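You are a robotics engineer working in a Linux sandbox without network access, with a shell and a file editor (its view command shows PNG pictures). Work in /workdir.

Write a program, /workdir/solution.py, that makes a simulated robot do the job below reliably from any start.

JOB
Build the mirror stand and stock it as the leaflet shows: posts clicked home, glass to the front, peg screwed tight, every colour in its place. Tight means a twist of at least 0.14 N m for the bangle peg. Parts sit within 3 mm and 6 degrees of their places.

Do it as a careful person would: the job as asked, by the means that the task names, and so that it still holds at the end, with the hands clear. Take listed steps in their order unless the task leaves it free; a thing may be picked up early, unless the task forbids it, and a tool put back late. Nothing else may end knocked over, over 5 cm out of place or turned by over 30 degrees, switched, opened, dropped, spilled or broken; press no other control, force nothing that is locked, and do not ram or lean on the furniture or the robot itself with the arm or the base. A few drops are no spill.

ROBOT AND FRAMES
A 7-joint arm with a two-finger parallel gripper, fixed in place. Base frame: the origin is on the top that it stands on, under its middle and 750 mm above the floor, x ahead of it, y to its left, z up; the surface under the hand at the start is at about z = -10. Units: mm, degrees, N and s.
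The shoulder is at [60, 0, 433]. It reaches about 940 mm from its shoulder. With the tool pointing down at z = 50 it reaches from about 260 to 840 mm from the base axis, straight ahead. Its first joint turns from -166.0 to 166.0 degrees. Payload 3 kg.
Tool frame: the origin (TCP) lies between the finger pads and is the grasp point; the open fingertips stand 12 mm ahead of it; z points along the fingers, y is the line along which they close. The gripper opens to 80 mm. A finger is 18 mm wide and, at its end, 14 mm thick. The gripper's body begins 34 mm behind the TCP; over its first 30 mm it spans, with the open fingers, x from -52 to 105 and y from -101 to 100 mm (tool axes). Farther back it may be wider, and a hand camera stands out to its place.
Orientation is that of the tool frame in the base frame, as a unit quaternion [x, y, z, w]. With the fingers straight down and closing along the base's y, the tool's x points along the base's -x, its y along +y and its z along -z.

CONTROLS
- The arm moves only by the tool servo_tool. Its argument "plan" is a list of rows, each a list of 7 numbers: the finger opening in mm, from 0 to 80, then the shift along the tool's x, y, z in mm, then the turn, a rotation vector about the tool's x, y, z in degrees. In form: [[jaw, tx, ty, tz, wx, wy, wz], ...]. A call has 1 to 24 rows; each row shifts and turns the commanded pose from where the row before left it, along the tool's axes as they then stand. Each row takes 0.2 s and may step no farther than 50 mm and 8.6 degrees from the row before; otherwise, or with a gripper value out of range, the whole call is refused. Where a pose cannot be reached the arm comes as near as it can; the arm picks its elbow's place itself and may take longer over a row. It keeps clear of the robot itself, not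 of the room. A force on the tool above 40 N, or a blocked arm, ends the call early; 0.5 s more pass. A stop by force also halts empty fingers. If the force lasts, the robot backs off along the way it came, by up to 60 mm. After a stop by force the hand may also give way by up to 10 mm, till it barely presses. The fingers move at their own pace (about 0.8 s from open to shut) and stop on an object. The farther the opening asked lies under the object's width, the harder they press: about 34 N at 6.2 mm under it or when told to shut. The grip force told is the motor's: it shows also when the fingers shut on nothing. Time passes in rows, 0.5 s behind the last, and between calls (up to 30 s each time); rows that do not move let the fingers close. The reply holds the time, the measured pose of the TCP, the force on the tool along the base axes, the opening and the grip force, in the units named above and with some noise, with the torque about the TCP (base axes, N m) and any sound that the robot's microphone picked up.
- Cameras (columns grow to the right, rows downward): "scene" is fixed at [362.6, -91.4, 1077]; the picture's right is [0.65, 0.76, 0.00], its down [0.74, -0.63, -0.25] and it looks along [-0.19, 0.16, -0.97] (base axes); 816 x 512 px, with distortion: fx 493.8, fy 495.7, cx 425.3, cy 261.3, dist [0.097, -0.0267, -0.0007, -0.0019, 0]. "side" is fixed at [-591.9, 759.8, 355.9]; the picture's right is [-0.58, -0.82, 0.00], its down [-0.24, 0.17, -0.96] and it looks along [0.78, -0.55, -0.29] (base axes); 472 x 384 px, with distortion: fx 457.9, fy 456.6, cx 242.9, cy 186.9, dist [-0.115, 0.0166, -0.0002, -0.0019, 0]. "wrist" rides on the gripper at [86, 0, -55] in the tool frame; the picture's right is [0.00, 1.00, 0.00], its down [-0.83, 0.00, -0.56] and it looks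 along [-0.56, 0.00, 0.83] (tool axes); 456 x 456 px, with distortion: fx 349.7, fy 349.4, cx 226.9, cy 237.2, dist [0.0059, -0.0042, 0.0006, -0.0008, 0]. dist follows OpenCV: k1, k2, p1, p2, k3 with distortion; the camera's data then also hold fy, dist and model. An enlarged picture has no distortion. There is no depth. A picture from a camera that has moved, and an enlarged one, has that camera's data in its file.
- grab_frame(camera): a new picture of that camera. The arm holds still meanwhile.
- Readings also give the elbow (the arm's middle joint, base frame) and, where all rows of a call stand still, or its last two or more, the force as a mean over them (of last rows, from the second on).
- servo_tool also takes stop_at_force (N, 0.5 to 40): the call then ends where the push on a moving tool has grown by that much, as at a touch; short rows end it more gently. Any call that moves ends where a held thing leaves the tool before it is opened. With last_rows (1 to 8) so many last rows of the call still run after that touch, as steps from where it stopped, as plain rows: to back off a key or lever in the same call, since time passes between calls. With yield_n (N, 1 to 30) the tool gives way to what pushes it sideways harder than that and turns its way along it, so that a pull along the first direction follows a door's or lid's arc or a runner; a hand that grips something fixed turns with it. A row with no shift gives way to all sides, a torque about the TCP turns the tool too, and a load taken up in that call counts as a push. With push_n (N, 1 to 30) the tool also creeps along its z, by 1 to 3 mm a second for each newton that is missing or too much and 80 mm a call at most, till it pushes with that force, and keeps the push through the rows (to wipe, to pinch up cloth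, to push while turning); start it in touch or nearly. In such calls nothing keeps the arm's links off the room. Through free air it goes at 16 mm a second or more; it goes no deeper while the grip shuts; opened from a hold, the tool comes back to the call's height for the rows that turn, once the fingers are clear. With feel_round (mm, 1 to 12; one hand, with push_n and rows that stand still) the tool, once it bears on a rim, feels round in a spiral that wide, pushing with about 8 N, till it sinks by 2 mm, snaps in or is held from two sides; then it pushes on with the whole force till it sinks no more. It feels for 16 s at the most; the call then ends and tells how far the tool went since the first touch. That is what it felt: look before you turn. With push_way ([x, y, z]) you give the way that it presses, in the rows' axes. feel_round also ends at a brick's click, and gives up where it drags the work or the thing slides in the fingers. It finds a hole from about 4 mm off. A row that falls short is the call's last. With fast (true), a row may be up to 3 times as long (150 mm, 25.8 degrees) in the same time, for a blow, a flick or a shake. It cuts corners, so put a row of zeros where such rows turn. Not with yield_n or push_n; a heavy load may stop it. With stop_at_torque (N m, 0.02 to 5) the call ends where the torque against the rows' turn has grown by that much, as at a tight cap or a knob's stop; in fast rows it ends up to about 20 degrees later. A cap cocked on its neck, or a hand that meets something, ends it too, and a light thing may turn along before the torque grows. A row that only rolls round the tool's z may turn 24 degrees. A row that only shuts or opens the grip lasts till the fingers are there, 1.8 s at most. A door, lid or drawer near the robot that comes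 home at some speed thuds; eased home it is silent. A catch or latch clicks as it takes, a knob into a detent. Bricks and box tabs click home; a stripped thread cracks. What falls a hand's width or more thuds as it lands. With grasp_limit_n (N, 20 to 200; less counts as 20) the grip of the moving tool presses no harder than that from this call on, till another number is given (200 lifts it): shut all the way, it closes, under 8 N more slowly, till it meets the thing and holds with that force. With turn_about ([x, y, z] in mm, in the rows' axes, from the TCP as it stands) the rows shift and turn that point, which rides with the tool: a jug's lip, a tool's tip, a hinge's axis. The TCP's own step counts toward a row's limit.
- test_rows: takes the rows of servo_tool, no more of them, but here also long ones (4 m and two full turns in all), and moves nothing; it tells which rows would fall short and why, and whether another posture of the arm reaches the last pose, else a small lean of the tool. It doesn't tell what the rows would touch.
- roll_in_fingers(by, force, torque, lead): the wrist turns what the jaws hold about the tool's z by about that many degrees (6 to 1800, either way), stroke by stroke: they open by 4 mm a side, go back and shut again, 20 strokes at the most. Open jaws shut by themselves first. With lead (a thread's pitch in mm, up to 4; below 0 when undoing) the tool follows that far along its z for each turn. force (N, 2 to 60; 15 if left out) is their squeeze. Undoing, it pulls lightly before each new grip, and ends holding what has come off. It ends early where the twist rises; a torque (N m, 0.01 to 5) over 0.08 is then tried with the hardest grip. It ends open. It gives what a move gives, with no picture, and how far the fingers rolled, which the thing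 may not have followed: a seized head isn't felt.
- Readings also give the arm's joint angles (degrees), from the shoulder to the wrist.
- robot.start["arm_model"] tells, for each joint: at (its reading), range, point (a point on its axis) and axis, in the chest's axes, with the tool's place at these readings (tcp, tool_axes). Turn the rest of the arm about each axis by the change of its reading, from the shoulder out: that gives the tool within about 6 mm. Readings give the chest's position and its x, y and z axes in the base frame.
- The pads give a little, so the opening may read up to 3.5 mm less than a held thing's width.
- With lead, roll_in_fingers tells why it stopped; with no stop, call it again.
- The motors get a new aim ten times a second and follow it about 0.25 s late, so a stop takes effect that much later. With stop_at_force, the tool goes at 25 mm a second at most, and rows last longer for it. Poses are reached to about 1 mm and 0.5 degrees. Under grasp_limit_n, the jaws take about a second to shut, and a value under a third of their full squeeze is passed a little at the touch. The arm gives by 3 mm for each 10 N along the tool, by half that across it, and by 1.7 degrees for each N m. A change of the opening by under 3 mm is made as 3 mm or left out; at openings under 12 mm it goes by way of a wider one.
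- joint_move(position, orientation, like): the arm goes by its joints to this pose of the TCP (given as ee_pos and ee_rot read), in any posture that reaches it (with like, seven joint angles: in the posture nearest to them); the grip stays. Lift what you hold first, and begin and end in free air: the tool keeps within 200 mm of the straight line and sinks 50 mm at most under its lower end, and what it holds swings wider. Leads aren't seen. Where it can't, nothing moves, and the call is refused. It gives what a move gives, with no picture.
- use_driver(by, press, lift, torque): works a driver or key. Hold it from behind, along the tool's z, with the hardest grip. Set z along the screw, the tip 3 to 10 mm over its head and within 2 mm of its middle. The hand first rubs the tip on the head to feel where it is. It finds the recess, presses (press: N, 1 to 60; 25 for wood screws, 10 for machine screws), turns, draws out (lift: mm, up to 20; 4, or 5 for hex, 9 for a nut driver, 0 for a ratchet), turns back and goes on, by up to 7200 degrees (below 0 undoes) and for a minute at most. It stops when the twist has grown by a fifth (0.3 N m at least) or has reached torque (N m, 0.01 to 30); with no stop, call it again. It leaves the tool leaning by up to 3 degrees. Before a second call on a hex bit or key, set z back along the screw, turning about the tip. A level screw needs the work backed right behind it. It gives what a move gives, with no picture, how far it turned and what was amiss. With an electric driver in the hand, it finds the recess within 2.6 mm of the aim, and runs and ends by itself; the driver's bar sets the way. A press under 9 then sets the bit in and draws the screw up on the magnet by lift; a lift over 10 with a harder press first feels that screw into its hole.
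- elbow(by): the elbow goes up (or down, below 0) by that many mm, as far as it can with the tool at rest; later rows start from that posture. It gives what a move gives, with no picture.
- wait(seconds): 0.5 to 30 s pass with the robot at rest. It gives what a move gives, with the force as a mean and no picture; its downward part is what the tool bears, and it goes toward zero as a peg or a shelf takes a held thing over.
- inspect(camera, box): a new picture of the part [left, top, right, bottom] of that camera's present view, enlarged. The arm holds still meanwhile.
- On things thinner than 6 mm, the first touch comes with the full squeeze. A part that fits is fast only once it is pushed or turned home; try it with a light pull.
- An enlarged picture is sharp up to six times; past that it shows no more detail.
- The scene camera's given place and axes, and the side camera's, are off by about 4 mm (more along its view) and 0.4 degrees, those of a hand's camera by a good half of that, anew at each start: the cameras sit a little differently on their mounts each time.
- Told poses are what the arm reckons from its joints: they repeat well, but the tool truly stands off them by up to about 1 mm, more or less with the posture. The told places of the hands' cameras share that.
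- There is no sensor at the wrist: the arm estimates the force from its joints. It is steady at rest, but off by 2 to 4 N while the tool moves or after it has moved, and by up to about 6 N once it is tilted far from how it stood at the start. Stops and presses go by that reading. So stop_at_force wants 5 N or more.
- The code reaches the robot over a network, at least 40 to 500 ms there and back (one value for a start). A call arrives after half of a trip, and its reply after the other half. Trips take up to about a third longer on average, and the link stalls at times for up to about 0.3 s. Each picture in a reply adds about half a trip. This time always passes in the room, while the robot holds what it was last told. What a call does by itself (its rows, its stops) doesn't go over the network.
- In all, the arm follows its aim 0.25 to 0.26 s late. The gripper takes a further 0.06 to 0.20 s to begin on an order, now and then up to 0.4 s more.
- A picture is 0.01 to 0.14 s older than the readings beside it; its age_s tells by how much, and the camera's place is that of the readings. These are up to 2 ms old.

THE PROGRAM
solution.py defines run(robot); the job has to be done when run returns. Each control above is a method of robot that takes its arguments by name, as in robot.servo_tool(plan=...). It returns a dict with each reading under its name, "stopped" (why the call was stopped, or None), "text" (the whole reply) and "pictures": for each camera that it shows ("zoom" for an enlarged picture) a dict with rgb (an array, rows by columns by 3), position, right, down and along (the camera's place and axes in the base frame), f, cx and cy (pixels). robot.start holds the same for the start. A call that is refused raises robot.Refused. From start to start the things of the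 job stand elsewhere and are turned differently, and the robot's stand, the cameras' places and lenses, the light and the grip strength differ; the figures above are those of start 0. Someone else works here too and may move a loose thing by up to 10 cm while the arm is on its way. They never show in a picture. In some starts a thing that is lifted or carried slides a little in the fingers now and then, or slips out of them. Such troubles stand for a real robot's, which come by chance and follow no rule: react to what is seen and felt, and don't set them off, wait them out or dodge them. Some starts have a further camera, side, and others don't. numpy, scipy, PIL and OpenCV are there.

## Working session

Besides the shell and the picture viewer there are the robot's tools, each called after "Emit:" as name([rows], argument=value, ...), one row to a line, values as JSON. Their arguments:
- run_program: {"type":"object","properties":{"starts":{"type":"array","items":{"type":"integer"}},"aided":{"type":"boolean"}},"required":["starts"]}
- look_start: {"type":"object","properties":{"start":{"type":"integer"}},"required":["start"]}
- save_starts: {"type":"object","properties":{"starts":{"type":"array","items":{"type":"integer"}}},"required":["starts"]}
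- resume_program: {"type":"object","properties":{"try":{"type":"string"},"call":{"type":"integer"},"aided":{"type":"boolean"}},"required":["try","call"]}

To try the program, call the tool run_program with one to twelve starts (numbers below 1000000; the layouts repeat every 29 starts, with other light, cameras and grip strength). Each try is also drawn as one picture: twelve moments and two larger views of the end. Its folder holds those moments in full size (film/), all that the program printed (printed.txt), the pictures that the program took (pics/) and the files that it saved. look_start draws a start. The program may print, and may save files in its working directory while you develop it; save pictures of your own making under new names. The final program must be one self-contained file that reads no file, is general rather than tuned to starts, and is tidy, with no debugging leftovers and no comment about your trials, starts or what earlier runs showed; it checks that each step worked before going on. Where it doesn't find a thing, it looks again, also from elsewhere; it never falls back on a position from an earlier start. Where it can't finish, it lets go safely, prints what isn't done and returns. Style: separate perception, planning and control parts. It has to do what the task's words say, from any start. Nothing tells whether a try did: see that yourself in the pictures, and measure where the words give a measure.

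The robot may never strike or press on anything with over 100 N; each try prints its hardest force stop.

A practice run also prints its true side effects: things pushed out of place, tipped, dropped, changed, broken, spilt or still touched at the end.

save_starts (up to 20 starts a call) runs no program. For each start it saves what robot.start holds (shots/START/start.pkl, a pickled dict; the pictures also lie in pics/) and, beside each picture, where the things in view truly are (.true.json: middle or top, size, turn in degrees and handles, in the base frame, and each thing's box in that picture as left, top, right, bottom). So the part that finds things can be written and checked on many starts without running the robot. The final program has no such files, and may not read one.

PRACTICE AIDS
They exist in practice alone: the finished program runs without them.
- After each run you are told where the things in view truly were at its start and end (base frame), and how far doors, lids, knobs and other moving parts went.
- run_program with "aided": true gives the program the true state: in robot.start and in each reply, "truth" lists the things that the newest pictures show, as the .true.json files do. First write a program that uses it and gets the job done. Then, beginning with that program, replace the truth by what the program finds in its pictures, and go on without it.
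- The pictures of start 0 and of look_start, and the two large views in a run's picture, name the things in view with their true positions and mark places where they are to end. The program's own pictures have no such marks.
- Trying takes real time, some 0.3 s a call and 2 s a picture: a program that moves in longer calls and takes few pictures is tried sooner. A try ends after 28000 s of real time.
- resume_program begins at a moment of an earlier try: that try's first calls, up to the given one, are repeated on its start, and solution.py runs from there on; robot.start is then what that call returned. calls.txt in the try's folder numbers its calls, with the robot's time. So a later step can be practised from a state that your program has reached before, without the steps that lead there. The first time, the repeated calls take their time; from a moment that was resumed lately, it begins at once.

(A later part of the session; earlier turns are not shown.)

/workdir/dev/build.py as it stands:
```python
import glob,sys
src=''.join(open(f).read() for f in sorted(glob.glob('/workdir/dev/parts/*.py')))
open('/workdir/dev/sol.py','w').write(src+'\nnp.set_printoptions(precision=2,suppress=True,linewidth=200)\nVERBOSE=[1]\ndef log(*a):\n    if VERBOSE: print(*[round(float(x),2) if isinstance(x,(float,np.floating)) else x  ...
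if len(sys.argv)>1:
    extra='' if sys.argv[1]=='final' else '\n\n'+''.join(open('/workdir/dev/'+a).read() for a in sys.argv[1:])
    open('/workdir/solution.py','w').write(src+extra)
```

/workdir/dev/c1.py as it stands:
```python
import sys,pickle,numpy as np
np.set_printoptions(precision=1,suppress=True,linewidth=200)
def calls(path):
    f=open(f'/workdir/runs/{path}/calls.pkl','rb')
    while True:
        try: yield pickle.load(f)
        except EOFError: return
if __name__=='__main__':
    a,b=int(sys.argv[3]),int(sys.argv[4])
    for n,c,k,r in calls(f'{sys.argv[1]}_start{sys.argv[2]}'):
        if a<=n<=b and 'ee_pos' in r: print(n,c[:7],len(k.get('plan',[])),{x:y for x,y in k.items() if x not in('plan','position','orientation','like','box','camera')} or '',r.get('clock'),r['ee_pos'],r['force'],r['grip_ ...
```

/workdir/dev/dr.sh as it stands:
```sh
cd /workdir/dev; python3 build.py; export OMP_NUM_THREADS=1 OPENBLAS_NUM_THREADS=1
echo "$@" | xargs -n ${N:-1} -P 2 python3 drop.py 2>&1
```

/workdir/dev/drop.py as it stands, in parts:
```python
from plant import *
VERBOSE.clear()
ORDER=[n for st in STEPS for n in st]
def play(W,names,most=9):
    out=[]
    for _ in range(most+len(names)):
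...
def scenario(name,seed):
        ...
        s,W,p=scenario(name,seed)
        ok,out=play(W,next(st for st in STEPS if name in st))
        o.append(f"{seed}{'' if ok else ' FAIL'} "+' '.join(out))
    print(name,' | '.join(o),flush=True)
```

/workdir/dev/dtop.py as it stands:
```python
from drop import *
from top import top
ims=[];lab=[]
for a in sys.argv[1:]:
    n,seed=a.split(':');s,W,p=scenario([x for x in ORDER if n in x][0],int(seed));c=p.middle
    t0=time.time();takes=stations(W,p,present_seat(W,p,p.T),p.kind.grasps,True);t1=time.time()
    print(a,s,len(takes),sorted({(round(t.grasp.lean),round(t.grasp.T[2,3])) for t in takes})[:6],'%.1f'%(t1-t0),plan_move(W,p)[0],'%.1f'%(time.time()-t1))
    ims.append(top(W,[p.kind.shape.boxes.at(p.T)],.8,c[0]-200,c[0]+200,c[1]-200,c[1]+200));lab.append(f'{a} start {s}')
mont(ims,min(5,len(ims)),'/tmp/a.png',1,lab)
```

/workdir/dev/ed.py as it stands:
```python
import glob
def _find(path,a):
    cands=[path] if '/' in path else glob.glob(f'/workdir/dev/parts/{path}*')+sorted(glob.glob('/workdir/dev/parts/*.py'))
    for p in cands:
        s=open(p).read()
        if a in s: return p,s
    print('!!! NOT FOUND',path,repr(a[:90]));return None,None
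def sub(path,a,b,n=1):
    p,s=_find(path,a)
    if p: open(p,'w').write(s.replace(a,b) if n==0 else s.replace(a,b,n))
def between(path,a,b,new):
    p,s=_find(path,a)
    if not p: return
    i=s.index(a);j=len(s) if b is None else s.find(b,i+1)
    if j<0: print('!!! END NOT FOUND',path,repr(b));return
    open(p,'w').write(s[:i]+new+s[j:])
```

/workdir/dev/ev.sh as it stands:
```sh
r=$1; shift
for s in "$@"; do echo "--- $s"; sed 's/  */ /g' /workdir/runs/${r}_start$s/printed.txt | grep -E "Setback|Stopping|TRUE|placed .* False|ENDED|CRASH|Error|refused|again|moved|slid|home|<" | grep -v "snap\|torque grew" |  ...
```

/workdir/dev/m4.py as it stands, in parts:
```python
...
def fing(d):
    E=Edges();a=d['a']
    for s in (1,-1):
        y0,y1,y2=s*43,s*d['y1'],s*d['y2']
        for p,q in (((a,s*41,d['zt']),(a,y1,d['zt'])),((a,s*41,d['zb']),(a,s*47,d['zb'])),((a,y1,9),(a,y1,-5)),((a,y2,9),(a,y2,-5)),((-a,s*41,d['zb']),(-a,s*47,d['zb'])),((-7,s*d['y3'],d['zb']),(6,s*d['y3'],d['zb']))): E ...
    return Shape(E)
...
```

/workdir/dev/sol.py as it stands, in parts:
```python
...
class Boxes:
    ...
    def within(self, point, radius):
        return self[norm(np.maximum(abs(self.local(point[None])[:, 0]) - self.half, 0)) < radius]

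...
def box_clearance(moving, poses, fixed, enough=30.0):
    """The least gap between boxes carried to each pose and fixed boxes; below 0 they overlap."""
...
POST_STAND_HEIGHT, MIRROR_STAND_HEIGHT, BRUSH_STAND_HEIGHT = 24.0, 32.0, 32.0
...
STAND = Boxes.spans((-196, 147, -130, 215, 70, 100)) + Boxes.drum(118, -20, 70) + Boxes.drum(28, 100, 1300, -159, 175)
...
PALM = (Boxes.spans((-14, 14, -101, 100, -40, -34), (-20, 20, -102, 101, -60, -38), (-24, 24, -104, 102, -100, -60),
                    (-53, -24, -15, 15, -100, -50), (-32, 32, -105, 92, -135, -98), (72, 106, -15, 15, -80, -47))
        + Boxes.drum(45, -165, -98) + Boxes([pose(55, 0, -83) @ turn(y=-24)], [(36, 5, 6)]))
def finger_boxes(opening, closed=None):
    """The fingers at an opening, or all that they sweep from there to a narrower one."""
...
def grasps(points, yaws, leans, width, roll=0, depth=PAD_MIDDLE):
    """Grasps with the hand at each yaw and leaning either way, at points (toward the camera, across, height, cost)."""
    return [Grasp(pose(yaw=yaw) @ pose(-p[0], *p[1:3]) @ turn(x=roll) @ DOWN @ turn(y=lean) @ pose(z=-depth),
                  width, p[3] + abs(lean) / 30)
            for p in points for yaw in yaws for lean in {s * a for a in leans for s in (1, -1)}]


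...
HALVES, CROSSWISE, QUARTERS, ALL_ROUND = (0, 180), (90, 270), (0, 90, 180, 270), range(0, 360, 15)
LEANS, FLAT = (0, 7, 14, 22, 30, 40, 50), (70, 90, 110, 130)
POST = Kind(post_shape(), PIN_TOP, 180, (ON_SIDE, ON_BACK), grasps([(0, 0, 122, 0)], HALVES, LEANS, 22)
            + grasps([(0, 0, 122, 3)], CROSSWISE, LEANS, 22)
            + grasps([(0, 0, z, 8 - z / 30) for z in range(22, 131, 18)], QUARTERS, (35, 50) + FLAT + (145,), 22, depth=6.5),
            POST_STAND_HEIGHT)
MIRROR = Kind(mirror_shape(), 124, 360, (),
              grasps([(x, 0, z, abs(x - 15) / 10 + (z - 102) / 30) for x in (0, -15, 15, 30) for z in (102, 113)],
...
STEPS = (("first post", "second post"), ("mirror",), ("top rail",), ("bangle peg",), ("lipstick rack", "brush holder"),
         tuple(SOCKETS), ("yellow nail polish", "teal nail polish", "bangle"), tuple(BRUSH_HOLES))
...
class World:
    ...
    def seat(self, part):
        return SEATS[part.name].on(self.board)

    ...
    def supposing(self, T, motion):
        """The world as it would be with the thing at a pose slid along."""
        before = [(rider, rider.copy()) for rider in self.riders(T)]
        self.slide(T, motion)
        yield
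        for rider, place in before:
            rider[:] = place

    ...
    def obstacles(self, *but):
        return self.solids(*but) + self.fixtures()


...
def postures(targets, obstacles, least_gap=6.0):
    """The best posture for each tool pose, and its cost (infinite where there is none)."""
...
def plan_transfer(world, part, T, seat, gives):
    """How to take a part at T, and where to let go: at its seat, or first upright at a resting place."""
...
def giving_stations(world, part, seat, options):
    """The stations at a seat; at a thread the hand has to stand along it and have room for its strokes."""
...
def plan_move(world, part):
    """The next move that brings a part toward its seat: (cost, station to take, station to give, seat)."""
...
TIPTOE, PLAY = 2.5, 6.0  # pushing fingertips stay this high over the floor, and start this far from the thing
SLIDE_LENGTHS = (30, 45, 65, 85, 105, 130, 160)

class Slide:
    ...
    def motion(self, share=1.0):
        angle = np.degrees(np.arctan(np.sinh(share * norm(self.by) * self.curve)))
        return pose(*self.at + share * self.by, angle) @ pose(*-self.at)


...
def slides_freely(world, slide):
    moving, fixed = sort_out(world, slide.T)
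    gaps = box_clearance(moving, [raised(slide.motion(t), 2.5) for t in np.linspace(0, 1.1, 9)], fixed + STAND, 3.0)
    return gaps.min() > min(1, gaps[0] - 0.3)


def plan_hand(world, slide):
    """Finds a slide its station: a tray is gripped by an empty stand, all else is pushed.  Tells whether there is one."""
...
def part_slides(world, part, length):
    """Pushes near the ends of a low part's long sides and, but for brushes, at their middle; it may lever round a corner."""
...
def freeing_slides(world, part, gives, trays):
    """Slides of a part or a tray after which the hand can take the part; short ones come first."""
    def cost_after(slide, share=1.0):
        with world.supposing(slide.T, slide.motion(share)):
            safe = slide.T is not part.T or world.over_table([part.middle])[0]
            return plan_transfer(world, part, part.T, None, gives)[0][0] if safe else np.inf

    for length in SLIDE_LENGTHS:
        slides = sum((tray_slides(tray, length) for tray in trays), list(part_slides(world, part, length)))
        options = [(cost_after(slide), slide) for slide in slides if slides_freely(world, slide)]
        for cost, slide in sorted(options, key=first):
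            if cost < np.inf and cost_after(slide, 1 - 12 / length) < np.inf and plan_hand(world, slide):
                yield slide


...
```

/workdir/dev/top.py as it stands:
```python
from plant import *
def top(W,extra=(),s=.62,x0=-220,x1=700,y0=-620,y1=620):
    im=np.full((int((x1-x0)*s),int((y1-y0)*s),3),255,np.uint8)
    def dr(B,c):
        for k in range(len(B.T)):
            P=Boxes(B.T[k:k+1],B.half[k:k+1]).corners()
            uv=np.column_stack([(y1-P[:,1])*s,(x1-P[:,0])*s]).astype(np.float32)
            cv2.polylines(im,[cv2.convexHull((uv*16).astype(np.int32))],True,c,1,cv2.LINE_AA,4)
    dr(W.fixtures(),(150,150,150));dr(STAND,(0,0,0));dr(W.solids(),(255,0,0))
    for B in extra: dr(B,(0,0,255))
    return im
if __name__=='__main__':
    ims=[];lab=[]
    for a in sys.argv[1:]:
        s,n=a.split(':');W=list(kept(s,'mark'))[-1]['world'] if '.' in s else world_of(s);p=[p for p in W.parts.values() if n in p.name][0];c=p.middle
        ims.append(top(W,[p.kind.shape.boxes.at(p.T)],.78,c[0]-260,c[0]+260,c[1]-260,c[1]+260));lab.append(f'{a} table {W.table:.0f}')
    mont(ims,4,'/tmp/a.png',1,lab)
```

View /tmp/a.png

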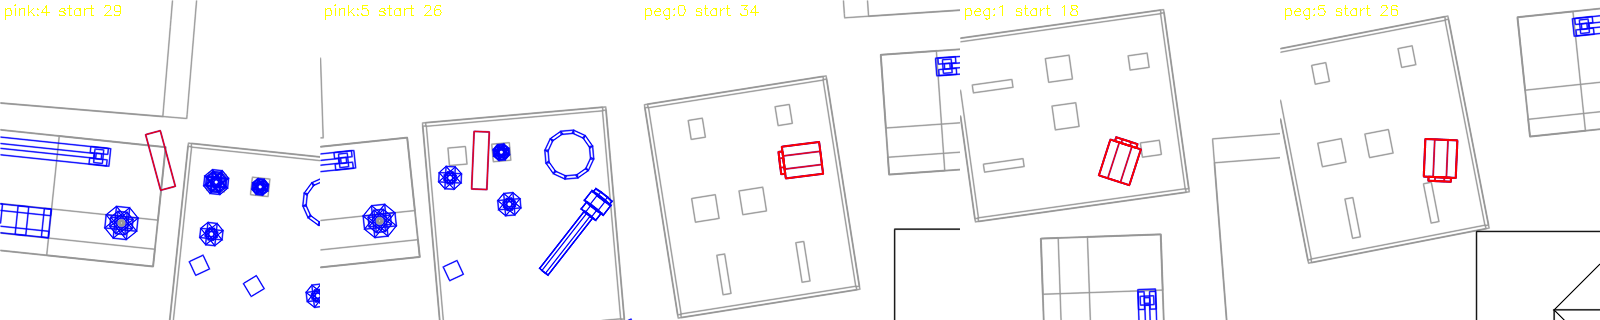

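```bash
cd /workdir/dev && python3 - <<'EOF'
s=open('drop.py').read()
s=s.replace("        ok,out=play(W,next(st for st in STEPS if name in st))\n","""        signal.alarm(120)
        try: ok,out=play(W,next(st for st in STEPS if name in st))
        except TimeoutError: ok,out=False,['slow']
""").replace("VERBOSE.clear()","""VERBOSE.clear()
import signal
def late(*a): raise TimeoutError
signal.signal(signal.SIGALRM,late)""")
open('drop.py','w').write(s)
EOF
bash dr.sh first:0:8 first:8:16 rail:0:8 rack:0:8 holder:0:8 white:0:8 black:0:8 yellow:10:18 red:10:18 > /tmp/drop.txt; cat /tmp/drop.txt
```

```text
first post 8 up:topra lay:firpo | 9 FAIL  | 10 lay:firpo | 11 lay:firpo | 12 FAIL  | 13  | 14 fir9/l90 | 15 
top rail 0  | 1  | 2 top9/l7 | 3  | 4  | 5  | 6  | 7 
first post 0 lay:firpo up:firpo | 1 up:banpe fir9/l70 | 2 FAIL  | 3 up:banpe fir9/l50 | 4 up:firpo | 5 FAIL  | 6 up:firpo | 7 up:topra up:firpo
lipstick rack 0  | 1  | 2  | 3  | 4  | 5  | 6  | 7 
brush holder 0  | 1  | 2  | 3  | 4  | 5 Slide65(17s) bru9/l30 | 6  | 7 
white blusher brush 0 lay:whibr | 1 lay:whibr | 2  | 3  | 4  | 5  | 6  | 7 
black powder brush 0  | 1  | 2  | 3  | 4  | 5  | 6  | 7 
red lipstick 10 up:teapo lay:redli red8/l50 | 11 lay:redli red11/l50 | 12 lay:redli | 13 lay:redli red10/l50 | 14 lay:redli | 15  | 16 red11/l70 | 17 up:pinli lay:redli
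yellow nail polish 10 lay:yelpo lay:yelpo | 11 lay:whibr lay:yelpo | 12 lay:yelpo | 13 lay:yelpo lay:yelpo | 14 lay:yelpo | 15  | 16 lay:yelpo | 17 
```

```bash
cd /workdir/dev && python3 dtop.py first:2 first:5 first:9 first:12
```

```text
first:2 33 0 [] 0.0 inf 0.3
first:5 26 0 [] 0.0 inf 0.2
first:9 16 0 [] 0.0 inf 0.2
first:12 24 0 [] 0.0 inf 0.2
```

View /tmp/a.png

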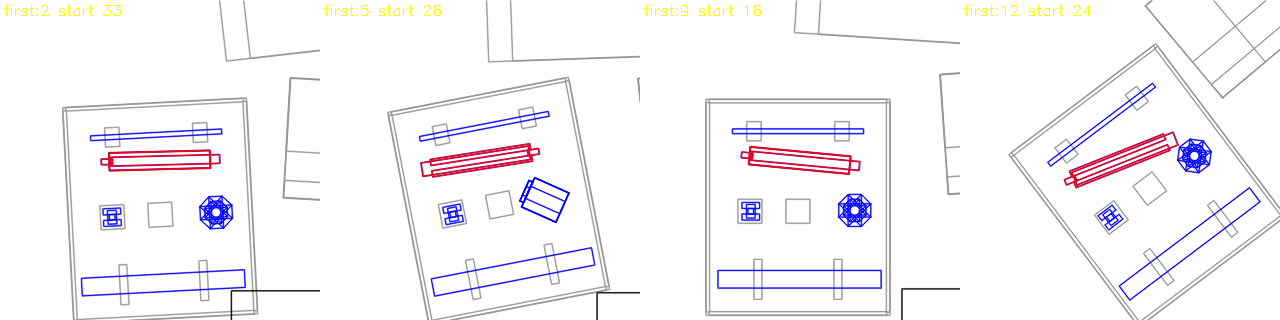

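```bash
cd /workdir/dev && python3 - <<'EOF'
from ed import *
between('20','            + grasps([(0, 0, z, 8 - z / 30)','MIRROR = Kind','''            + grasps([(0, 0, z, 8 - z / 30) for z in np.linspace(17, 133, 7)], QUARTERS, (26, 35, 50, *FLAT, 145, 154), 22, 0, 6.5),
            POST_STAND_HEIGHT)
''')
sub('54','SLIDE_LENGTHS = (30,','SLIDE_LENGTHS = (21, 30,')
sub('54','cost_after(slide, 1 - 12 / length)','cost_after(slide, max(0.6, 1 - 12 / length))')
EOF
bash dr.sh first:2:3 first:5:6 first:9:10 first:12:13 second:20:28 first:28:36
```

```text
first post 2 FAIL 
first post 5 FAIL 
first post 12 FAIL 
first post 9 FAIL 
second post 20  | 21 up:secpo | 22 FAIL  | 23  | 24 lay:secpo up:secpo | 25 FAIL  | 26  | 27 lay:secpo sec10/l70
first post 28 fir8/l50 | 29  | 30 up:banpe lay:firpo up:firpo | 31 lay:firpo | 32 up:banpe lay:firpo | 33  | 34 FAIL (19s) | 35 FAIL 
```

```bash
cd /workdir/dev && cat > d14.py <<'EOF'
from drop import *
np.set_printoptions(precision=1,suppress=True,linewidth=200)
for a in sys.argv[1:]:
    n,seed=a.split(':');s,W,p=scenario([x for x in ORDER if n in x][0],int(seed))
    for o in W.parts.values():
        if o.kind is POST and o is not p: o.T,o.placed=W.seat(o).T,True
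    gives=giving_stations(W,p,W.seat(p),p.kind.grasps)
    def why():
        ob=(W.obstacles(p)+STAND).within(p.middle,400)
        G=np.array(p.kind.grasps);tools=np.array([p.T@g.T for g in G]);k=(tools[:,2,2]<.15)&(abs(tools[:,2,1])<.4);G,tools=G[k],tools[k]
        palm=box_clearance(PALM,tools,ob,30.);fing=np.array([box_clearance(finger_boxes(max(14,g.width+5.6),g.width),t,ob,10.)[0] for g,t in zip(G,tools)])
        for i in np.argsort(-np.minimum(palm-2,(fing-.5)*4))[:3]: print('     ',G[i].T[2,3].round(),'lean',round(G[i].lean),'palm %.1f fing %.1f'%(palm[i],fing[i]),postures(tools[i],ob)[1])
    print(a,s);why()
    for L in (21,30):
      for sl in part_slides(W,p,L):
        if abs(sl.by@p.T[:3,2])>1:
          fr=slides_freely(W,sl),plan_hand(W,sl)
          with W.supposing(sl.T,sl.motion()):
            b,t=plan_transfer(W,p,p.T,None,gives);print('  ',sl.by,fr,b[0],len(t),plan_move(W,p)[0])
EOF
python3 d14.py first:2 first:9 first:12
```

```text
first:2 33
      120.0 lean 26 palm -16.7 fing -5.4 [0.]
      120.0 lean 26 palm -16.7 fing -5.4 [0.1]
      119.0 lean 35 palm -21.8 fing -5.5 [0.]
   [-0.5 21.   0. ] (np.True_, False) inf 0 inf
   [  0.5 -21.    0. ] (np.True_, False) inf 1 28.66155529671834
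   [-0.8 30.   0. ] (np.True_, False) inf 0 inf
   [  0.8 -30.    0. ] (np.False_, False) inf 3 31.327001850902274
first:9 16
      15.0 lean 110 palm -17.6 fing -5.2 [0.8]
      32.0 lean 130 palm -22.4 fing -6.0 [0.9]
      31.0 lean 145 palm -24.3 fing -6.1 [0.9]
   [ 2.  20.9  0. ] (np.True_, False) inf 0 inf
   [ -2.  -20.9   0. ] (np.True_, False) inf 1 inf
   [ 2.8 29.9  0. ] (np.True_, False) inf 0 inf
   [ -2.8 -29.9   0. ] (np.False_, False) inf 1 33.31742294711041
first:12 24
      125.0 lean 30 palm -12.2 fing -5.1 [0.]
      125.0 lean 30 palm -12.2 fing -5.1 [0.1]
      124.0 lean 40 palm -17.9 fing -5.2 [0.1]
   [-7.7 19.5  0. ] (np.True_, False) inf 0 inf
   [  7.7 -19.5   0. ] (np.False_, False) inf 0 inf
   [-11.1  27.9   0. ] (np.True_, False) inf 0 inf
   [ 11.1 -27.9   0. ] (np.False_, False) inf 0 inf
```

```bash
cd /workdir/dev && W=110 bash ev.sh 038 19 25 4 28 | grep -v "no way"; grep -h "slid" ../runs/038_start20/printed.txt | head -1; n=$(grep -m1 "limit" ../runs/038_start19/printed.txt | sed 's/^\[\([0-9]*\).*/\1/'); python3 c1.py 038 19 $((n-8)) $((n+8)) j | cut -c1-170 | sed "s/{'stop_at_force': 20}//; s/servo_t//; s/  */ /g"
```

```text
--- 19
[72] < servo_tool {} stopped in row 2: the force on the tool passed its limit at 40 N 
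[80] < servo_tool {} stopped in row 2: the force on the tool passed its limit at 72 N 
[83] slid [29.91 29.11 4.74] [26.63 25.69 0. ] [4.32 4.17 0. ] [-7.3 -8.3 8.2] 40.0
[97] board again 0.84 [-4.27 -4.33 -0. ] -0.38
[186] placed mirror False 4.83 0.35
[192] pressed home 0.75
[342] TRUE SLIDE lipstick rack [-0.76 0.6 3.8 ]
[444] TRUE SLIDE orange lipstick [-2.41 -0.35 1.19]
[465] TRUE SLIDE purple lipstick [-2.15 -0.08 2.69]
[604] < test_rows {'would fall short': "row 3 (row 3: the arm would meet the robot's body; short by 3.0 mm and
[605] refused [ 46.58 5.29 13.21 173.5 127.45 -1.67 -141.26] [ 62.6 7.3 -2.4 172.4 118.6 0.2 -132. ] it found 
[605] refused [ 46.58 5.29 13.21 173.5 127.45 -1.67 -141.26] [ 62.6 7.3 -2.4 172.4 118.6 0.2 -132. ] it found 
[606] refused [ 46.58 5.29 13.21 173.5 127.45 -1.67 -141.26] [ 53.8 5.4 6.7 173.7 125.2 -0.9 -138.2] it found 
[665] == slide [435.99 -43.05 1.21] [ 15. -25.98 0. ]
[678] TRUE MOVE black powder brush [454.0, 120.0, 12.0] [469.0, 95.0, 12.0] 89 tcp [501.6, 8.7, 28.0]
[678] slid [ 14.95 -25.54 -0.21] [ 15. -25.98 0. ] [0. 0. 0.] [0.8 0. 0.1] 21.9
[733] slid [-13.32 23.83 0.3 ] [-14.06 24.35 -0. ] [0. 0. 0.] [ 2. -2.2 0.4] 21.9
--- 25
[75] < servo_tool {} stopped in row 2: the force on the tool passed its limit at 40 N 
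[80] < servo_tool {} stopped in row 2: the force on the tool passed its limit at 40 N 
[86] slid [25.05 30.93 6.67] [23.34 28.71 0. ] [3.78 4.66 0. ] [-8.9 -6.4 9.2] 0.0
[99] board again 0.8 [-1.78 -0.69 -0. ] 3.67
Setback: the bangle peg has shifted
Setback: the yellow nail polish has shifted
ENDED 
--- 4
[65] slid [14.32 17.61 2.86] [11.34 13.98 0. ] [3.78 4.66 0. ] [-8.7 -9. 12.6] 40.0
[80] board again 0.83 [-3.52 -3.88 0. ] 0.1
[343] < joint_move {} the held thing left the tool
Setback: the arm was stopped on its way
[437] refused [ 81.63 -19.63 -12.13 172.26 122.61 -13.11 -110.92] [ 50.4 -10.3 -5.9 163.5 82. 0.4 -123.3] it f
[471] refused [ 52.22 -8.5 -20.49 166.22 132.23 -5.93 -150.54] [ 4.5 5.4 12.9 150.5 142.2 -19. -165.8] it foun
[617] == slide [469.93 -21.58 1.99] [-49.79 -41.78 0. ]
[630] slid [-49.39 -40.71 -0.26] [-49.79 -41.78 0. ] [0. 0. 0.] [0. 0.9 0.3] 21.8
[659] TRUE SLIDE black powder brush [-2.63 -0.19 7.78]
[659] < servo_tool {} stopped in row 1: the held thing left the tool
Setback: the arm was stopped on its way
[738] slid [45.76 38.09 -1.13] [46.58 39.09 -0. ] [0. 0. 0.] [-1.8 -0.7 0.5] 21.8
--- 28
[76] slid [30.62 30.23 1.45] [26.14 26.19 0. ] [4.24 4.25 0. ] [-9.7 -9. 9.4] 40.0
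[89] board again 0.86 [-2.42 -2.75 -0. ] -0.2
Setback: the red lipstick has shifted
[580] refused [100.32 -2.87 -61.66 147.58 13.82 58.05 -31.52] [111.7 12. -89.5 141. 20.2 60.3 10. ] it found n
[600] == slide [465.38 7.25 3.47] [-22.5 -38.97 0. ]
[611] TRUE MOVE black powder brush [514.0, 121.0, 15.0] [496.0, 88.0, 15.0] 85 tcp [499.1, 50.6, 30.0]
[612] TRUE MOVE black powder brush [496.0, 88.0, 15.0] [492.0, 82.0, 15.0] 85 tcp [495.1, 44.0, 30.0]
[612] slid [-21.11 -39.38 -0.06] [-22.5 -38.97 0. ] [0. 0. 0.] [-3.5 4.1 1.3] 21.8
ENDED 
[75] slid [31.72 32.3   3.47] [25.75 26.57  0.  ] [4.18 4.31 0.  ] [-9.4 -7.9 13.3] 0.0
64 2 131.1 [207.7, 181.1, 20.9] [0.7, 0.9, 1.5] 40.0 [ 43.9 36.8 2.6 160.1 -6.4 3.4 -171.4] 
65 2 132.2 [209.5, 183.9, 21.0] [0.3, 0.5, 0.8] 40.0 [ 43.9 36.8 2.7 159.6 -6.5 3.9 -171.3] 
66 2 133.3 [210.8, 184.2, 20.7] [-1.6, -2.8, 1.7] 40.1 [ 43.7 36.8 2.7 159.4 -6.5 4.3 -171.2] 
67 2 134.4 [211.6, 184.8, 21.3] [-5.7, -5.9, 5.5] 40.0 [ 43.6 36.6 2.8 159.2 -6.5 4.8 -171.2] 
68 2 135.6 [213.5, 186.9, 22.5] [-5.5, -4.9, 5.9] 40.0 [ 43.5 36.4 2.9 158.9 -6.6 5.4 -171.1] 
69 2 136.7 [214.7, 188.2, 23.0] [-10.3, -7.1, 12.3] 40.0 [ 43.4 36.2 3. 158.6 -6.6 6.1 -171.1] 
70 2 137.8 [215.9, 189.4, 23.0] [-9.8, -10.1, 11.2] 39.9 [ 44.2 36.1 3. 158.4 -3.4 6.4 -173.5] 
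71 2 138.9 [218.2, 191.5, 23.1] [-8.9, -9.1, 10.7] 39.9 [ 44.3 36. 3. 158.1 -3.5 6.6 -173.4] 
72 2 140.2 [219.0, 192.7, 23.5] [1.8, 0.7, 0.0] 40.0 [ 44.4 36. 2.9 158. -3.6 6.7 -173.2] stopped in row 2: the force on the t
73 2 141.4 [219.9, 193.4, 23.6] [-1.2, -0.8, 2.0] 40.0 [ 44.3 36. 3. 157.7 -3.6 7.2 -173.2] 
74 2 142.5 [220.5, 194.3, 23.9] [-4.0, -4.8, 2.6] 40.0 [ 44.1 35.8 3.1 157.5 -3.6 7.9 -173.2] 
75 2 143.7 [222.0, 195.8, 24.6] [-9.3, -6.1, 10.2] 39.9 [ 44.1 35.7 3.1 157.2 -3.7 8.4 -173.1] 
76 2 144.8 [224.6, 197.9, 25.4] [-10.0, -6.9, 12.8] 39.9 [ 44. 35.5 3.2 156.8 -3.7 9. -173.1] 
77 2 145.9 [225.7, 198.7, 25.5] [-10.9, -10.0, 14.9] 39.9 [ 44. 35.5 3.1 156.5 -3.8 9.4 -173. ] 
78 2 147.1 [227.8, 201.2, 25.5] [-11.5, -9.1, 12.8] 39.9 [ 43.9 35.5 3.2 156. -3.9 9.9 -173. ] 
79 2 148.2 [229.6, 202.7, 25.5] [-11.5, -10.9, 15.2] 39.9 [ 43.9 35.5 3.2 155.7 -3.9 10.2 -172.9] 
80 2 149.4 [230.5, 203.2, 24.7] [0.6, 0.6, 2.1] 40.0 [ 43.9 35.6 3.1 155.6 -4. 10.1 -172.7] stopped in row 2: the force on the t
```

```bash
cd /workdir/dev; wc -l parts/*.py; cat cfg.json; cat build.py; cat parts/70_job.py
```

```text
   273 parts/10_geom.py
   506 parts/20_kit.py
   417 parts/30_view.py
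    49 parts/32_layout.py
   144 parts/34_finder.py
   124 parts/50_plan.py
   344 parts/52_plan2.py
   195 parts/54_slide.py
   148 parts/60_control.py
   226 parts/62_eyes.py
   273 parts/64_hand.py
   105 parts/70_job.py
  2804 total
{"aided":1,"setbacks":8}
import glob,sys
src=''.join(open(f).read() for f in sorted(glob.glob('/workdir/dev/parts/*.py')))
open('/workdir/dev/sol.py','w').write(src+'\nnp.set_printoptions(precision=2,suppress=True,linewidth=200)\nVERBOSE=[1]\ndef log(*a):\n    if VERBOSE: print(*[round(float(x),2) if isinstance(x,(float,np.floating)) else x for x in a])\ndef keep(*a,**k): pass\n')
if len(sys.argv)>1:
    extra='' if sys.argv[1]=='final' else '\n\n'+''.join(open('/workdir/dev/'+a).read() for a in sys.argv[1:])
    open('/workdir/solution.py','w').write(src+extra)


# ======================================================================= the job


class Job:
    def __init__(self, robot):
        self.arm, self.world = Arm(robot), World()
        self.scout = Scout(self.arm, self.world)
        self.fitter = Fitter(self.arm, self.world, self.scout)
        self.slides = []  # the poses of the things that were slid, with their shifts
        self.pressed = set()  # the parts that have been pressed home in vain since they were last taken

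    def work_on(self, parts):
        for part in parts:
            if self.world.depth_in_seat(part, part.T) and part.kind is PEG:
                return self.fitter.screw_home(part)
            if self.world.depth_in_seat(part, part.T) and part.kind is not BANGLE and part not in self.pressed:
                self.pressed.add(part)
                return self.fitter.press_home(part)
        plan = plan_step(self.world, parts)
        if plan is None:
            raise Setback(f"there is no way to move the {parts[0].name}")
        if isinstance(plan, Slide):
            log('== slide', plan.T[:3, 3], plan.by)
            return self.slides.append((plan.T, self.fitter.slide(plan)))
        take, give, seat, part = plan
        log('==', part.name, take.cost, give.cost, 'lean', take.grasp.lean, take.grasp.T[:3, 3], 'h', give.height, take.q, give.q)
        self.pressed.discard(part)
        self.fitter.pick(part, take)
        return self.fitter.put(give, seat)

    def open_parts(self, names):
        return [self.world.parts[name] for name in names if not self.world.parts[name].placed]

    def advance(self, names):
        """Does the next thing that a step needs; tells whether there was nothing left."""
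        self.scout.find_lost()
        parts = self.open_parts(names)
        if parts:
            mark(self)
            self.work_on(parts)
        return not parts

    def make_room(self):
        slide = plan_board_slide(self.world)
        if slide:
            self.fitter.slide(slide)
        return True

    def put_trays_back(self):
        """Slides a tray back that was slid aside; tells whether none is left that can be."""
        for tray in (self.world.parts_tray, self.world.stock_tray):
            back = -sum((by for T, by in self.slides if T is tray), np.zeros(3))
            for by in np.outer((0.95, 0.8, 0.65, 0.5), back) if norm(back) > 25 else ():
                slide = Slide(tray, by)
                if slides_freely(self.world, slide) and plan_hand(self.world, slide):
                    self.slides.append((tray, self.fitter.slide(slide)))
                    return False
        return True

    def persist(self, tries, action, *arguments):
        """Repeats an action till it tells that it is through, recovering from setbacks."""
        for _ in range(tries):
            try:
                if action(*arguments):
                    return True
            except Setback as setback:
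                print("Setback:", setback)
                self.recover(setback)
        return False

    def recover(self, setback):
        """Gets the hand empty, and keeps in mind where things went wrong."""
        fitter = self.fitter
        self.arm.set_jaw(self.arm.jaw)
        if not fitter.has_dropped() and self.scout.target is not None and not isinstance(setback, Moved):
            self.world.mishaps.append(self.scout.target)
        if fitter.part is not None:
            fitter.set_down()

    def do(self):
        if not self.persist(3, self.scout.survey):
            raise Setback("not all things on the table could be made out")
        self.persist(2, self.make_room)
        for _ in range(3):
            for names in STEPS:
                if not self.persist(10 + 5 * len(names), self.advance, names):
                    raise Setback("a step does not work out")
            self.persist(6, self.put_trays_back)
            self.persist(3, self.scout.inspect_work)
            if not self.open_parts(KINDS):
                return


def run(robot):
    job = Job(robot)
    try:
        job.do()
    except Setback as setback:
        print("Stopping:", setback)
        job.persist(6, job.put_trays_back)
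        job.persist(3, job.scout.withdraw)
    left = [part.name for part in job.open_parts(KINDS)]
    print("Not done: " + ", ".join(left) if left else "The mirror stand is built and stocked.")
```

```bash
cd /workdir/dev; cat parts/64_hand.py
```

```text
TIGHT, SCREW_TWIST = 0.14, 0.33  # N m
PUSH, SCREW_GRIP = 12.0, 26.0  # N
RING = np.array([pose(yaw=a)[:3, 0] for a in (0, 180, 60, 240, 120, 300)])
PROBES = (np.vstack([(0, 0, 0), 1.3 * RING]),  # level offsets at which a seat is tried; x runs along the pads
          np.vstack([(0, 0, 0), 2.6 * RING[:2], 4.4 * RING[:2], 2.6 * RING[2:], 6.2 * RING[:2]]))


class Fitter:
    """Takes parts and fits them into their seats."""

    def __init__(self, arm, world, scout):
        self.arm, self.world, self.scout = arm, world, scout
        self.part = self.grasp = None  # the part in the hand and how it is held
        self.origin = None  # the seat that it was taken from

    def hold(self, part, grasp):
        self.part, self.grasp = part, grasp
        self.scout.load = Boxes() if part is None else part.kind.shape.boxes.at(inv(grasp.T))

    def travel_to(self, tool, station):
        self.scout.target = station.tool
        q = solve_joints(tool[None], station.q)[0]
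        if np.isnan(q).any():
            raise Setback("the arm does not reach there")
        self.scout.travel(q, [blend(tool, station.tool, t) for t in (0.33, 0.67, 1)])

    def has_dropped(self):
        """Whether the part has left the fingers; it then counts as lost below the hand."""
        if self.part is None or self.arm.width > min(self.grasp.width - 3, 6):
            return False
        print(f"The {self.part.name} has slipped out of the hand.")
        self.part.last_place = self.arm.tool[:3, 3]
        self.hold(None, None)
        self.arm.set_jaw(14)
        return True

    def check_grip(self):
        if self.has_dropped():
            raise Moved("the hand is empty")

    def reach_in(self, goal):
        """Brings the empty fingers to a pose, trying to either side where they land on a rim; tells whether they got there."""
        arm, back = self.arm, unit((self.arm.tool - goal)[:3, 3])
        arm.move(shifted(goal, 24 * back), step=5, stop_at_force=9)
        for aside in (0, 0, 0.9, -0.9, 1.8, -1.8):
            away = max(apart(arm.tool, goal)[0], 16)
            for distance in (away + 7, away + 4.5, away + 2):
                arm.move(shifted(goal @ pose(aside), distance * back))
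            blocked = arm.move(goal @ pose(aside), step=3, stop_at_force=9) and apart(arm.tool, goal)[0] > 2 + abs(aside)
            log('at grasp', blocked, (inv(goal) @ arm.tool)[:3, 3], rotvec(inv(goal) @ arm.tool))
            if not blocked:
                return True
        return False

    def pick(self, part, take):
        arm = self.arm
        self.travel_to(take.clear, take)
        arm.set_jaw(take.opening)
        planned = part.T
        if not self.scout.check(part):
            raise Moved(f"the {part.name} is not where it was")
        goal = part.kind.aligned(part.T, planned) @ take.grasp.T
        if max(np.divide(apart(goal, planned @ take.grasp.T), (3, 4))) > 1:
            raise Moved(f"the {part.name} has shifted")
        arm.move(shifted(goal, take.clear[:3, 3] - take.tool[:3, 3]))
        blocked = not self.reach_in(goal)
        if not blocked:
            arm.set_jaw(0)
            log('grip', arm.width, take.grasp.width, arm.reading['grip_force'], arm.force)
        if blocked or not -4.5 < arm.width - take.grasp.width < 3:
            arm.set_jaw(take.opening)
            arm.move(take.clear, step=12)
            part.lose()
            raise Setback(f"the fingers did not get hold of the {part.name}")
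        miss = inv(goal) @ arm.tool  # the closing fingers put right what is missed across them
        self.hold(part, Grasp(take.grasp.T @ twist([miss[0, 3], 0, miss[2, 3], 0, rotvec(miss)[1], 0]), take.grasp.width))
        self.origin, part.T, part.taken = present_seat(self.world, part, part.T), None, True
        arm.nudge((self.origin.entry + HOVER) * UP, step=10)
        self.check_grip()

    def look_at_held(self):
        kind, held = self.part.kind, inv(self.grasp.T)
        view = self.arm.look(kind.shape.boxes.at(self.arm.tool @ held).corners(), 14)
        held, score = fit_in_hand(view, kind, held)
        log('held', score, (held @ self.grasp.T)[:3, 3], rotvec(held @ self.grasp.T))
        keep('held', view=view, name=self.part.name, T=held, T0=inv(self.grasp.T))
        if score > 0.3:
            self.hold(self.part, Grasp(inv(held), self.grasp.width))

    def bring(self, give, seat):
        """Carries the held part over a seat and looks at both; gives the station and the tool's goal as they then are."""
        world, part = self.world, self.part
        for _ in range(4):
            self.travel_to(raised(give.tool, seat.entry + HOVER - give.height), give)
            self.check_grip()
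            if seat.final:
                self.scout.track_board(part)
                seat = world.seat(part)
            self.look_at_held()
            goal = part.kind.aligned(seat.T, give.tool @ inv(self.grasp.T)) @ self.grasp.T
            if max(np.divide(apart(raised(goal, seat.entry + HOVER), self.arm.tool), (4, 2.5))) < 1:
                return give, goal
            give = plan_release(world, part, self.grasp, seat)
            if give is None:
                break
        raise Setback(f"the {part.name} cannot be put there as it is held")

    def sink(self, goal, height, step):
        """Pushes down toward a height over the goal for as long as the part gives; tells how high it ends."""
        before, above = np.inf, (self.arm.tool - goal)[2, 3]
        while above > height + 1 and above < before - 0.5:
            self.check_grip()
            stopped = self.arm.nudge((height - above) * UP, step=step, stop_at_force=PUSH)
            before, above = above, (self.arm.tool - goal)[2, 3]
            log('sink', stopped, self.arm.tool[:3, 3] - goal[:3, 3], self.arm.force)
        return above

    def insert(self, goal, seat, height, offsets):
        """Brings the held part into its seat, trying round the aim where it lands on the rim; tells whether it went in."""
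        arm, foot = self.arm, inv(self.grasp.T)[:3, 3]
        for offset in apply(pose(yaw=yaw_of(goal, 1) - 90), offsets):
            arm.move(raised(goal, seat.entry + 8) @ pose(yaw=-0.8 * np.sign(yaw_of(inv(goal) @ arm.tool))))
            arm.move(raised(goal, seat.entry + 6))
            lean = (goal - arm.tool)[:3, :3] @ foot * (1, 1, 0)
            arm.move(shifted(goal, offset + lean + (seat.entry + 3) * UP))
            log('above', arm.tool[:3, 3] - goal[:3, 3] - lean, rotvec(arm.tool @ inv(goal)), arm.force)
            inside = max(height, seat.entry - 7)
            if self.sink(goal, inside, 1.3) < max(inside + 1.5, seat.entry - 4):
                self.sink(goal, max(height, min(inside, 3)), 2.5)
                return True
        arm.move(raised(goal, seat.entry + HOVER))
        return False

    def press(self, force):
        self.arm.nudge(-UP * (7 + 0.35 * force), step=0.8, stop_at_force=max(5.0, force - max(0, self.arm.force[2] - 2)))

    def put(self, give, seat):
        arm, part = self.arm, self.part
        for offsets in PROBES:
            give, goal = self.bring(give, seat)
            arm.sounds = ""
            if self.insert(goal, seat, give.height, offsets):
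                break
        else:
            raise Setback(f"the {part.name} does not go into its place")
        if not give.height:
            self.press(seat.press)
            if part.kind is POST and seat.final and not arm.sounds:
                self.press(seat.press + 6)
            log('pressed', arm.tool[:3, 3] - goal[:3, 3], arm.force, arm.sounds)
        self.check_grip()
        fast = self.screw() if seat.threaded else part.kind is not POST or bool(arm.sounds)
        arm.set_jaw(give.opening, grasp_limit_n=200)
        part.T = goal @ inv(self.grasp.T)
        self.hold(None, None)
        arm.nudge(give.clear[:3, 3] - give.tool[:3, 3], step=12)
        if seat.final:
            self.confirm(part, fast)
        else:
            self.scout.check(part)

    def confirm(self, part, fast):
        """Looks whether a part sits in its place; it is done if it has also been made fast."""
        self.scout.track_board(part)
        seat = self.world.seat(part)
        part.T = seat.T
        if not self.scout.check(part, None if part.kind is BANGLE else seat):
            raise Setback(f"the {part.name} is not in its place")
        off, angle = part.kind.misfit(part.T, seat.T)
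        part.placed = fast and (seat.threaded or (off < (2.3 if part.kind is BANGLE else 3) and angle < 4))
        log('placed', part.name, part.placed, off, angle)
        if part.placed:
            part.T = seat.T

    def press_home(self, part):
        """Presses on a part that has entered its seat; it is done if its top is then where it belongs."""
        arm, seat = self.arm, self.world.seat(part)
        station = plan_press(self.world, apply(part.T, (0, 0, part.kind.height)))
        if station is not None:
            self.travel_to(station.clear, station)
            arm.set_jaw(0)
            arm.move(raised(station.tool, 3), step=4, stop_at_force=PUSH)
            home = raised(station.tool, (seat.T - part.T)[2, 3] - TIPTOE)
            self.sink(home, 1, 1.0)
            self.press(seat.press)
            log('pressed home', (arm.tool - home)[2, 3])
            if abs(arm.tool - home)[2, 3] < 2.4:
                part.T, part.placed = seat.T, True
            arm.move(station.clear, step=12)

    def screw_home(self, part):
        """Takes hold of the peg where it stands on its stud and screws it tight."""
        arm, seat = self.arm, self.world.seat(part)
        station = min(giving_stations(self.world, part, seat, part.kind.grasps), key=lambda s: s.cost, default=None)
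        if station is not None:
            self.travel_to(station.clear, station)
            arm.set_jaw(56)
            arm.move(raised(station.tool, 2), step=4, stop_at_force=PUSH)
            arm.set_jaw(0)
            fast = self.screw()
            arm.set_jaw(56, grasp_limit_n=200)
            arm.nudge(UP * BACK, step=12)
            self.confirm(part, fast)

    def shove(self, by, stroke):
        """Moves the hand on stroke by stroke, for as long as what it pushes gives way."""
        arm, start, way = self.arm, self.arm.tool, unit(by)
        for _ in range(3 + int(1.5 * norm(by) / stroke)):
            left = norm(by) - (arm.tool - start)[:3, 3] @ way
            if left < 1.5 or norm(arm.force) > 30:
                return
            arm.nudge(min(left, stroke) * way, step=1.6, stop_at_force=20)

    def slide(self, slide):
        """Slides a thing along and looks where it is then; gives the shift that it made."""
        arm, station, before = self.arm, slide.station, slide.T[:3, 3].copy()
        self.travel_to(station.clear, station)
        arm.set_jaw(station.opening)
        if self.reach_in(station.tool):
            arm.set_jaw(station.opening if slide.play.any() else 0)
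            self.shove(slide.play + slide.by, 3.0 if slide.T is self.world.board else 36.0)
            log('slid', (arm.tool - station.tool)[:3, 3], slide.by, slide.play, arm.force, arm.width)
            self.world.slide(slide.T, slide.motion(norm((arm.tool - station.tool)[:3, 3] - slide.play) / norm(slide.by)))
            arm.set_jaw(station.opening)
            arm.nudge(-0.7 * slide.play)
        else:
            self.world.mishaps.append(station.tool)
        arm.nudge(station.clear[:3, 3] - station.tool[:3, 3], step=12)
        if slide.T is self.world.board:
            self.scout.find_board()
        else:
            self.scout.review(self.scout.look_over(slide.T[:3, 3]))
        return slide.T[:3, 3] - before

    def set_down(self):
        """Gets the hand empty: the part goes back to where it was, or to another free place."""
        world, part = self.world, self.part
        for seat in [self.origin] + resting_places(world, part, self.origin.T):
            give = plan_release(world, part, self.grasp, seat)
            try:
                if give is not None:
                    self.put(give, seat)
            except Setback as setback:
                print("Setback:", setback)
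            if self.part is None:
                return
        self.arm.nudge(UP * (world.table - self.arm.tool[2, 3]), step=3, stop_at_force=8)
        self.arm.set_jaw(np.clip(self.arm.width + 7, 14, 80), grasp_limit_n=200)
        self.hold(None, None)
        self.arm.nudge(UP * BACK, step=12)

    def screw(self):
        """Turns the peg stroke by stroke; tells whether the twist, as it falls away when the fingers open, got enough."""
        arm = self.arm
        start, turned = arm.tool, 0.0
        low, high = roll_range(start, arm.joints, self.world.obstacles())
        log('range', low, high)
        while turned < 360 * (STUD_TURNS + 3) and high > low:
            begin = yaw_of(inv(start) @ arm.tool)
            end = start @ pose(z=STUD_PITCH * min((turned + high - begin) / 360, STUD_TURNS), yaw=high)
            if arm.move(end, stop_at_torque=SCREW_TWIST, grasp_limit_n=SCREW_GRIP):
                arm.move(arm.tool @ pose(yaw=1.5))
            turned += yaw_of(inv(start) @ arm.tool) - begin
            twisting = arm.reading["torque"][2]
            arm.set_jaw(52)
            log('stroke', turned, twisting, twisting - arm.reading["torque"][2], arm.tool[:3, 3] - start[:3, 3])
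            if twisting - arm.reading["torque"][2] > 1.5 * TIGHT:
                return True
            arm.move(end @ pose(yaw=low - high))
            arm.set_jaw(0)
        return False
```

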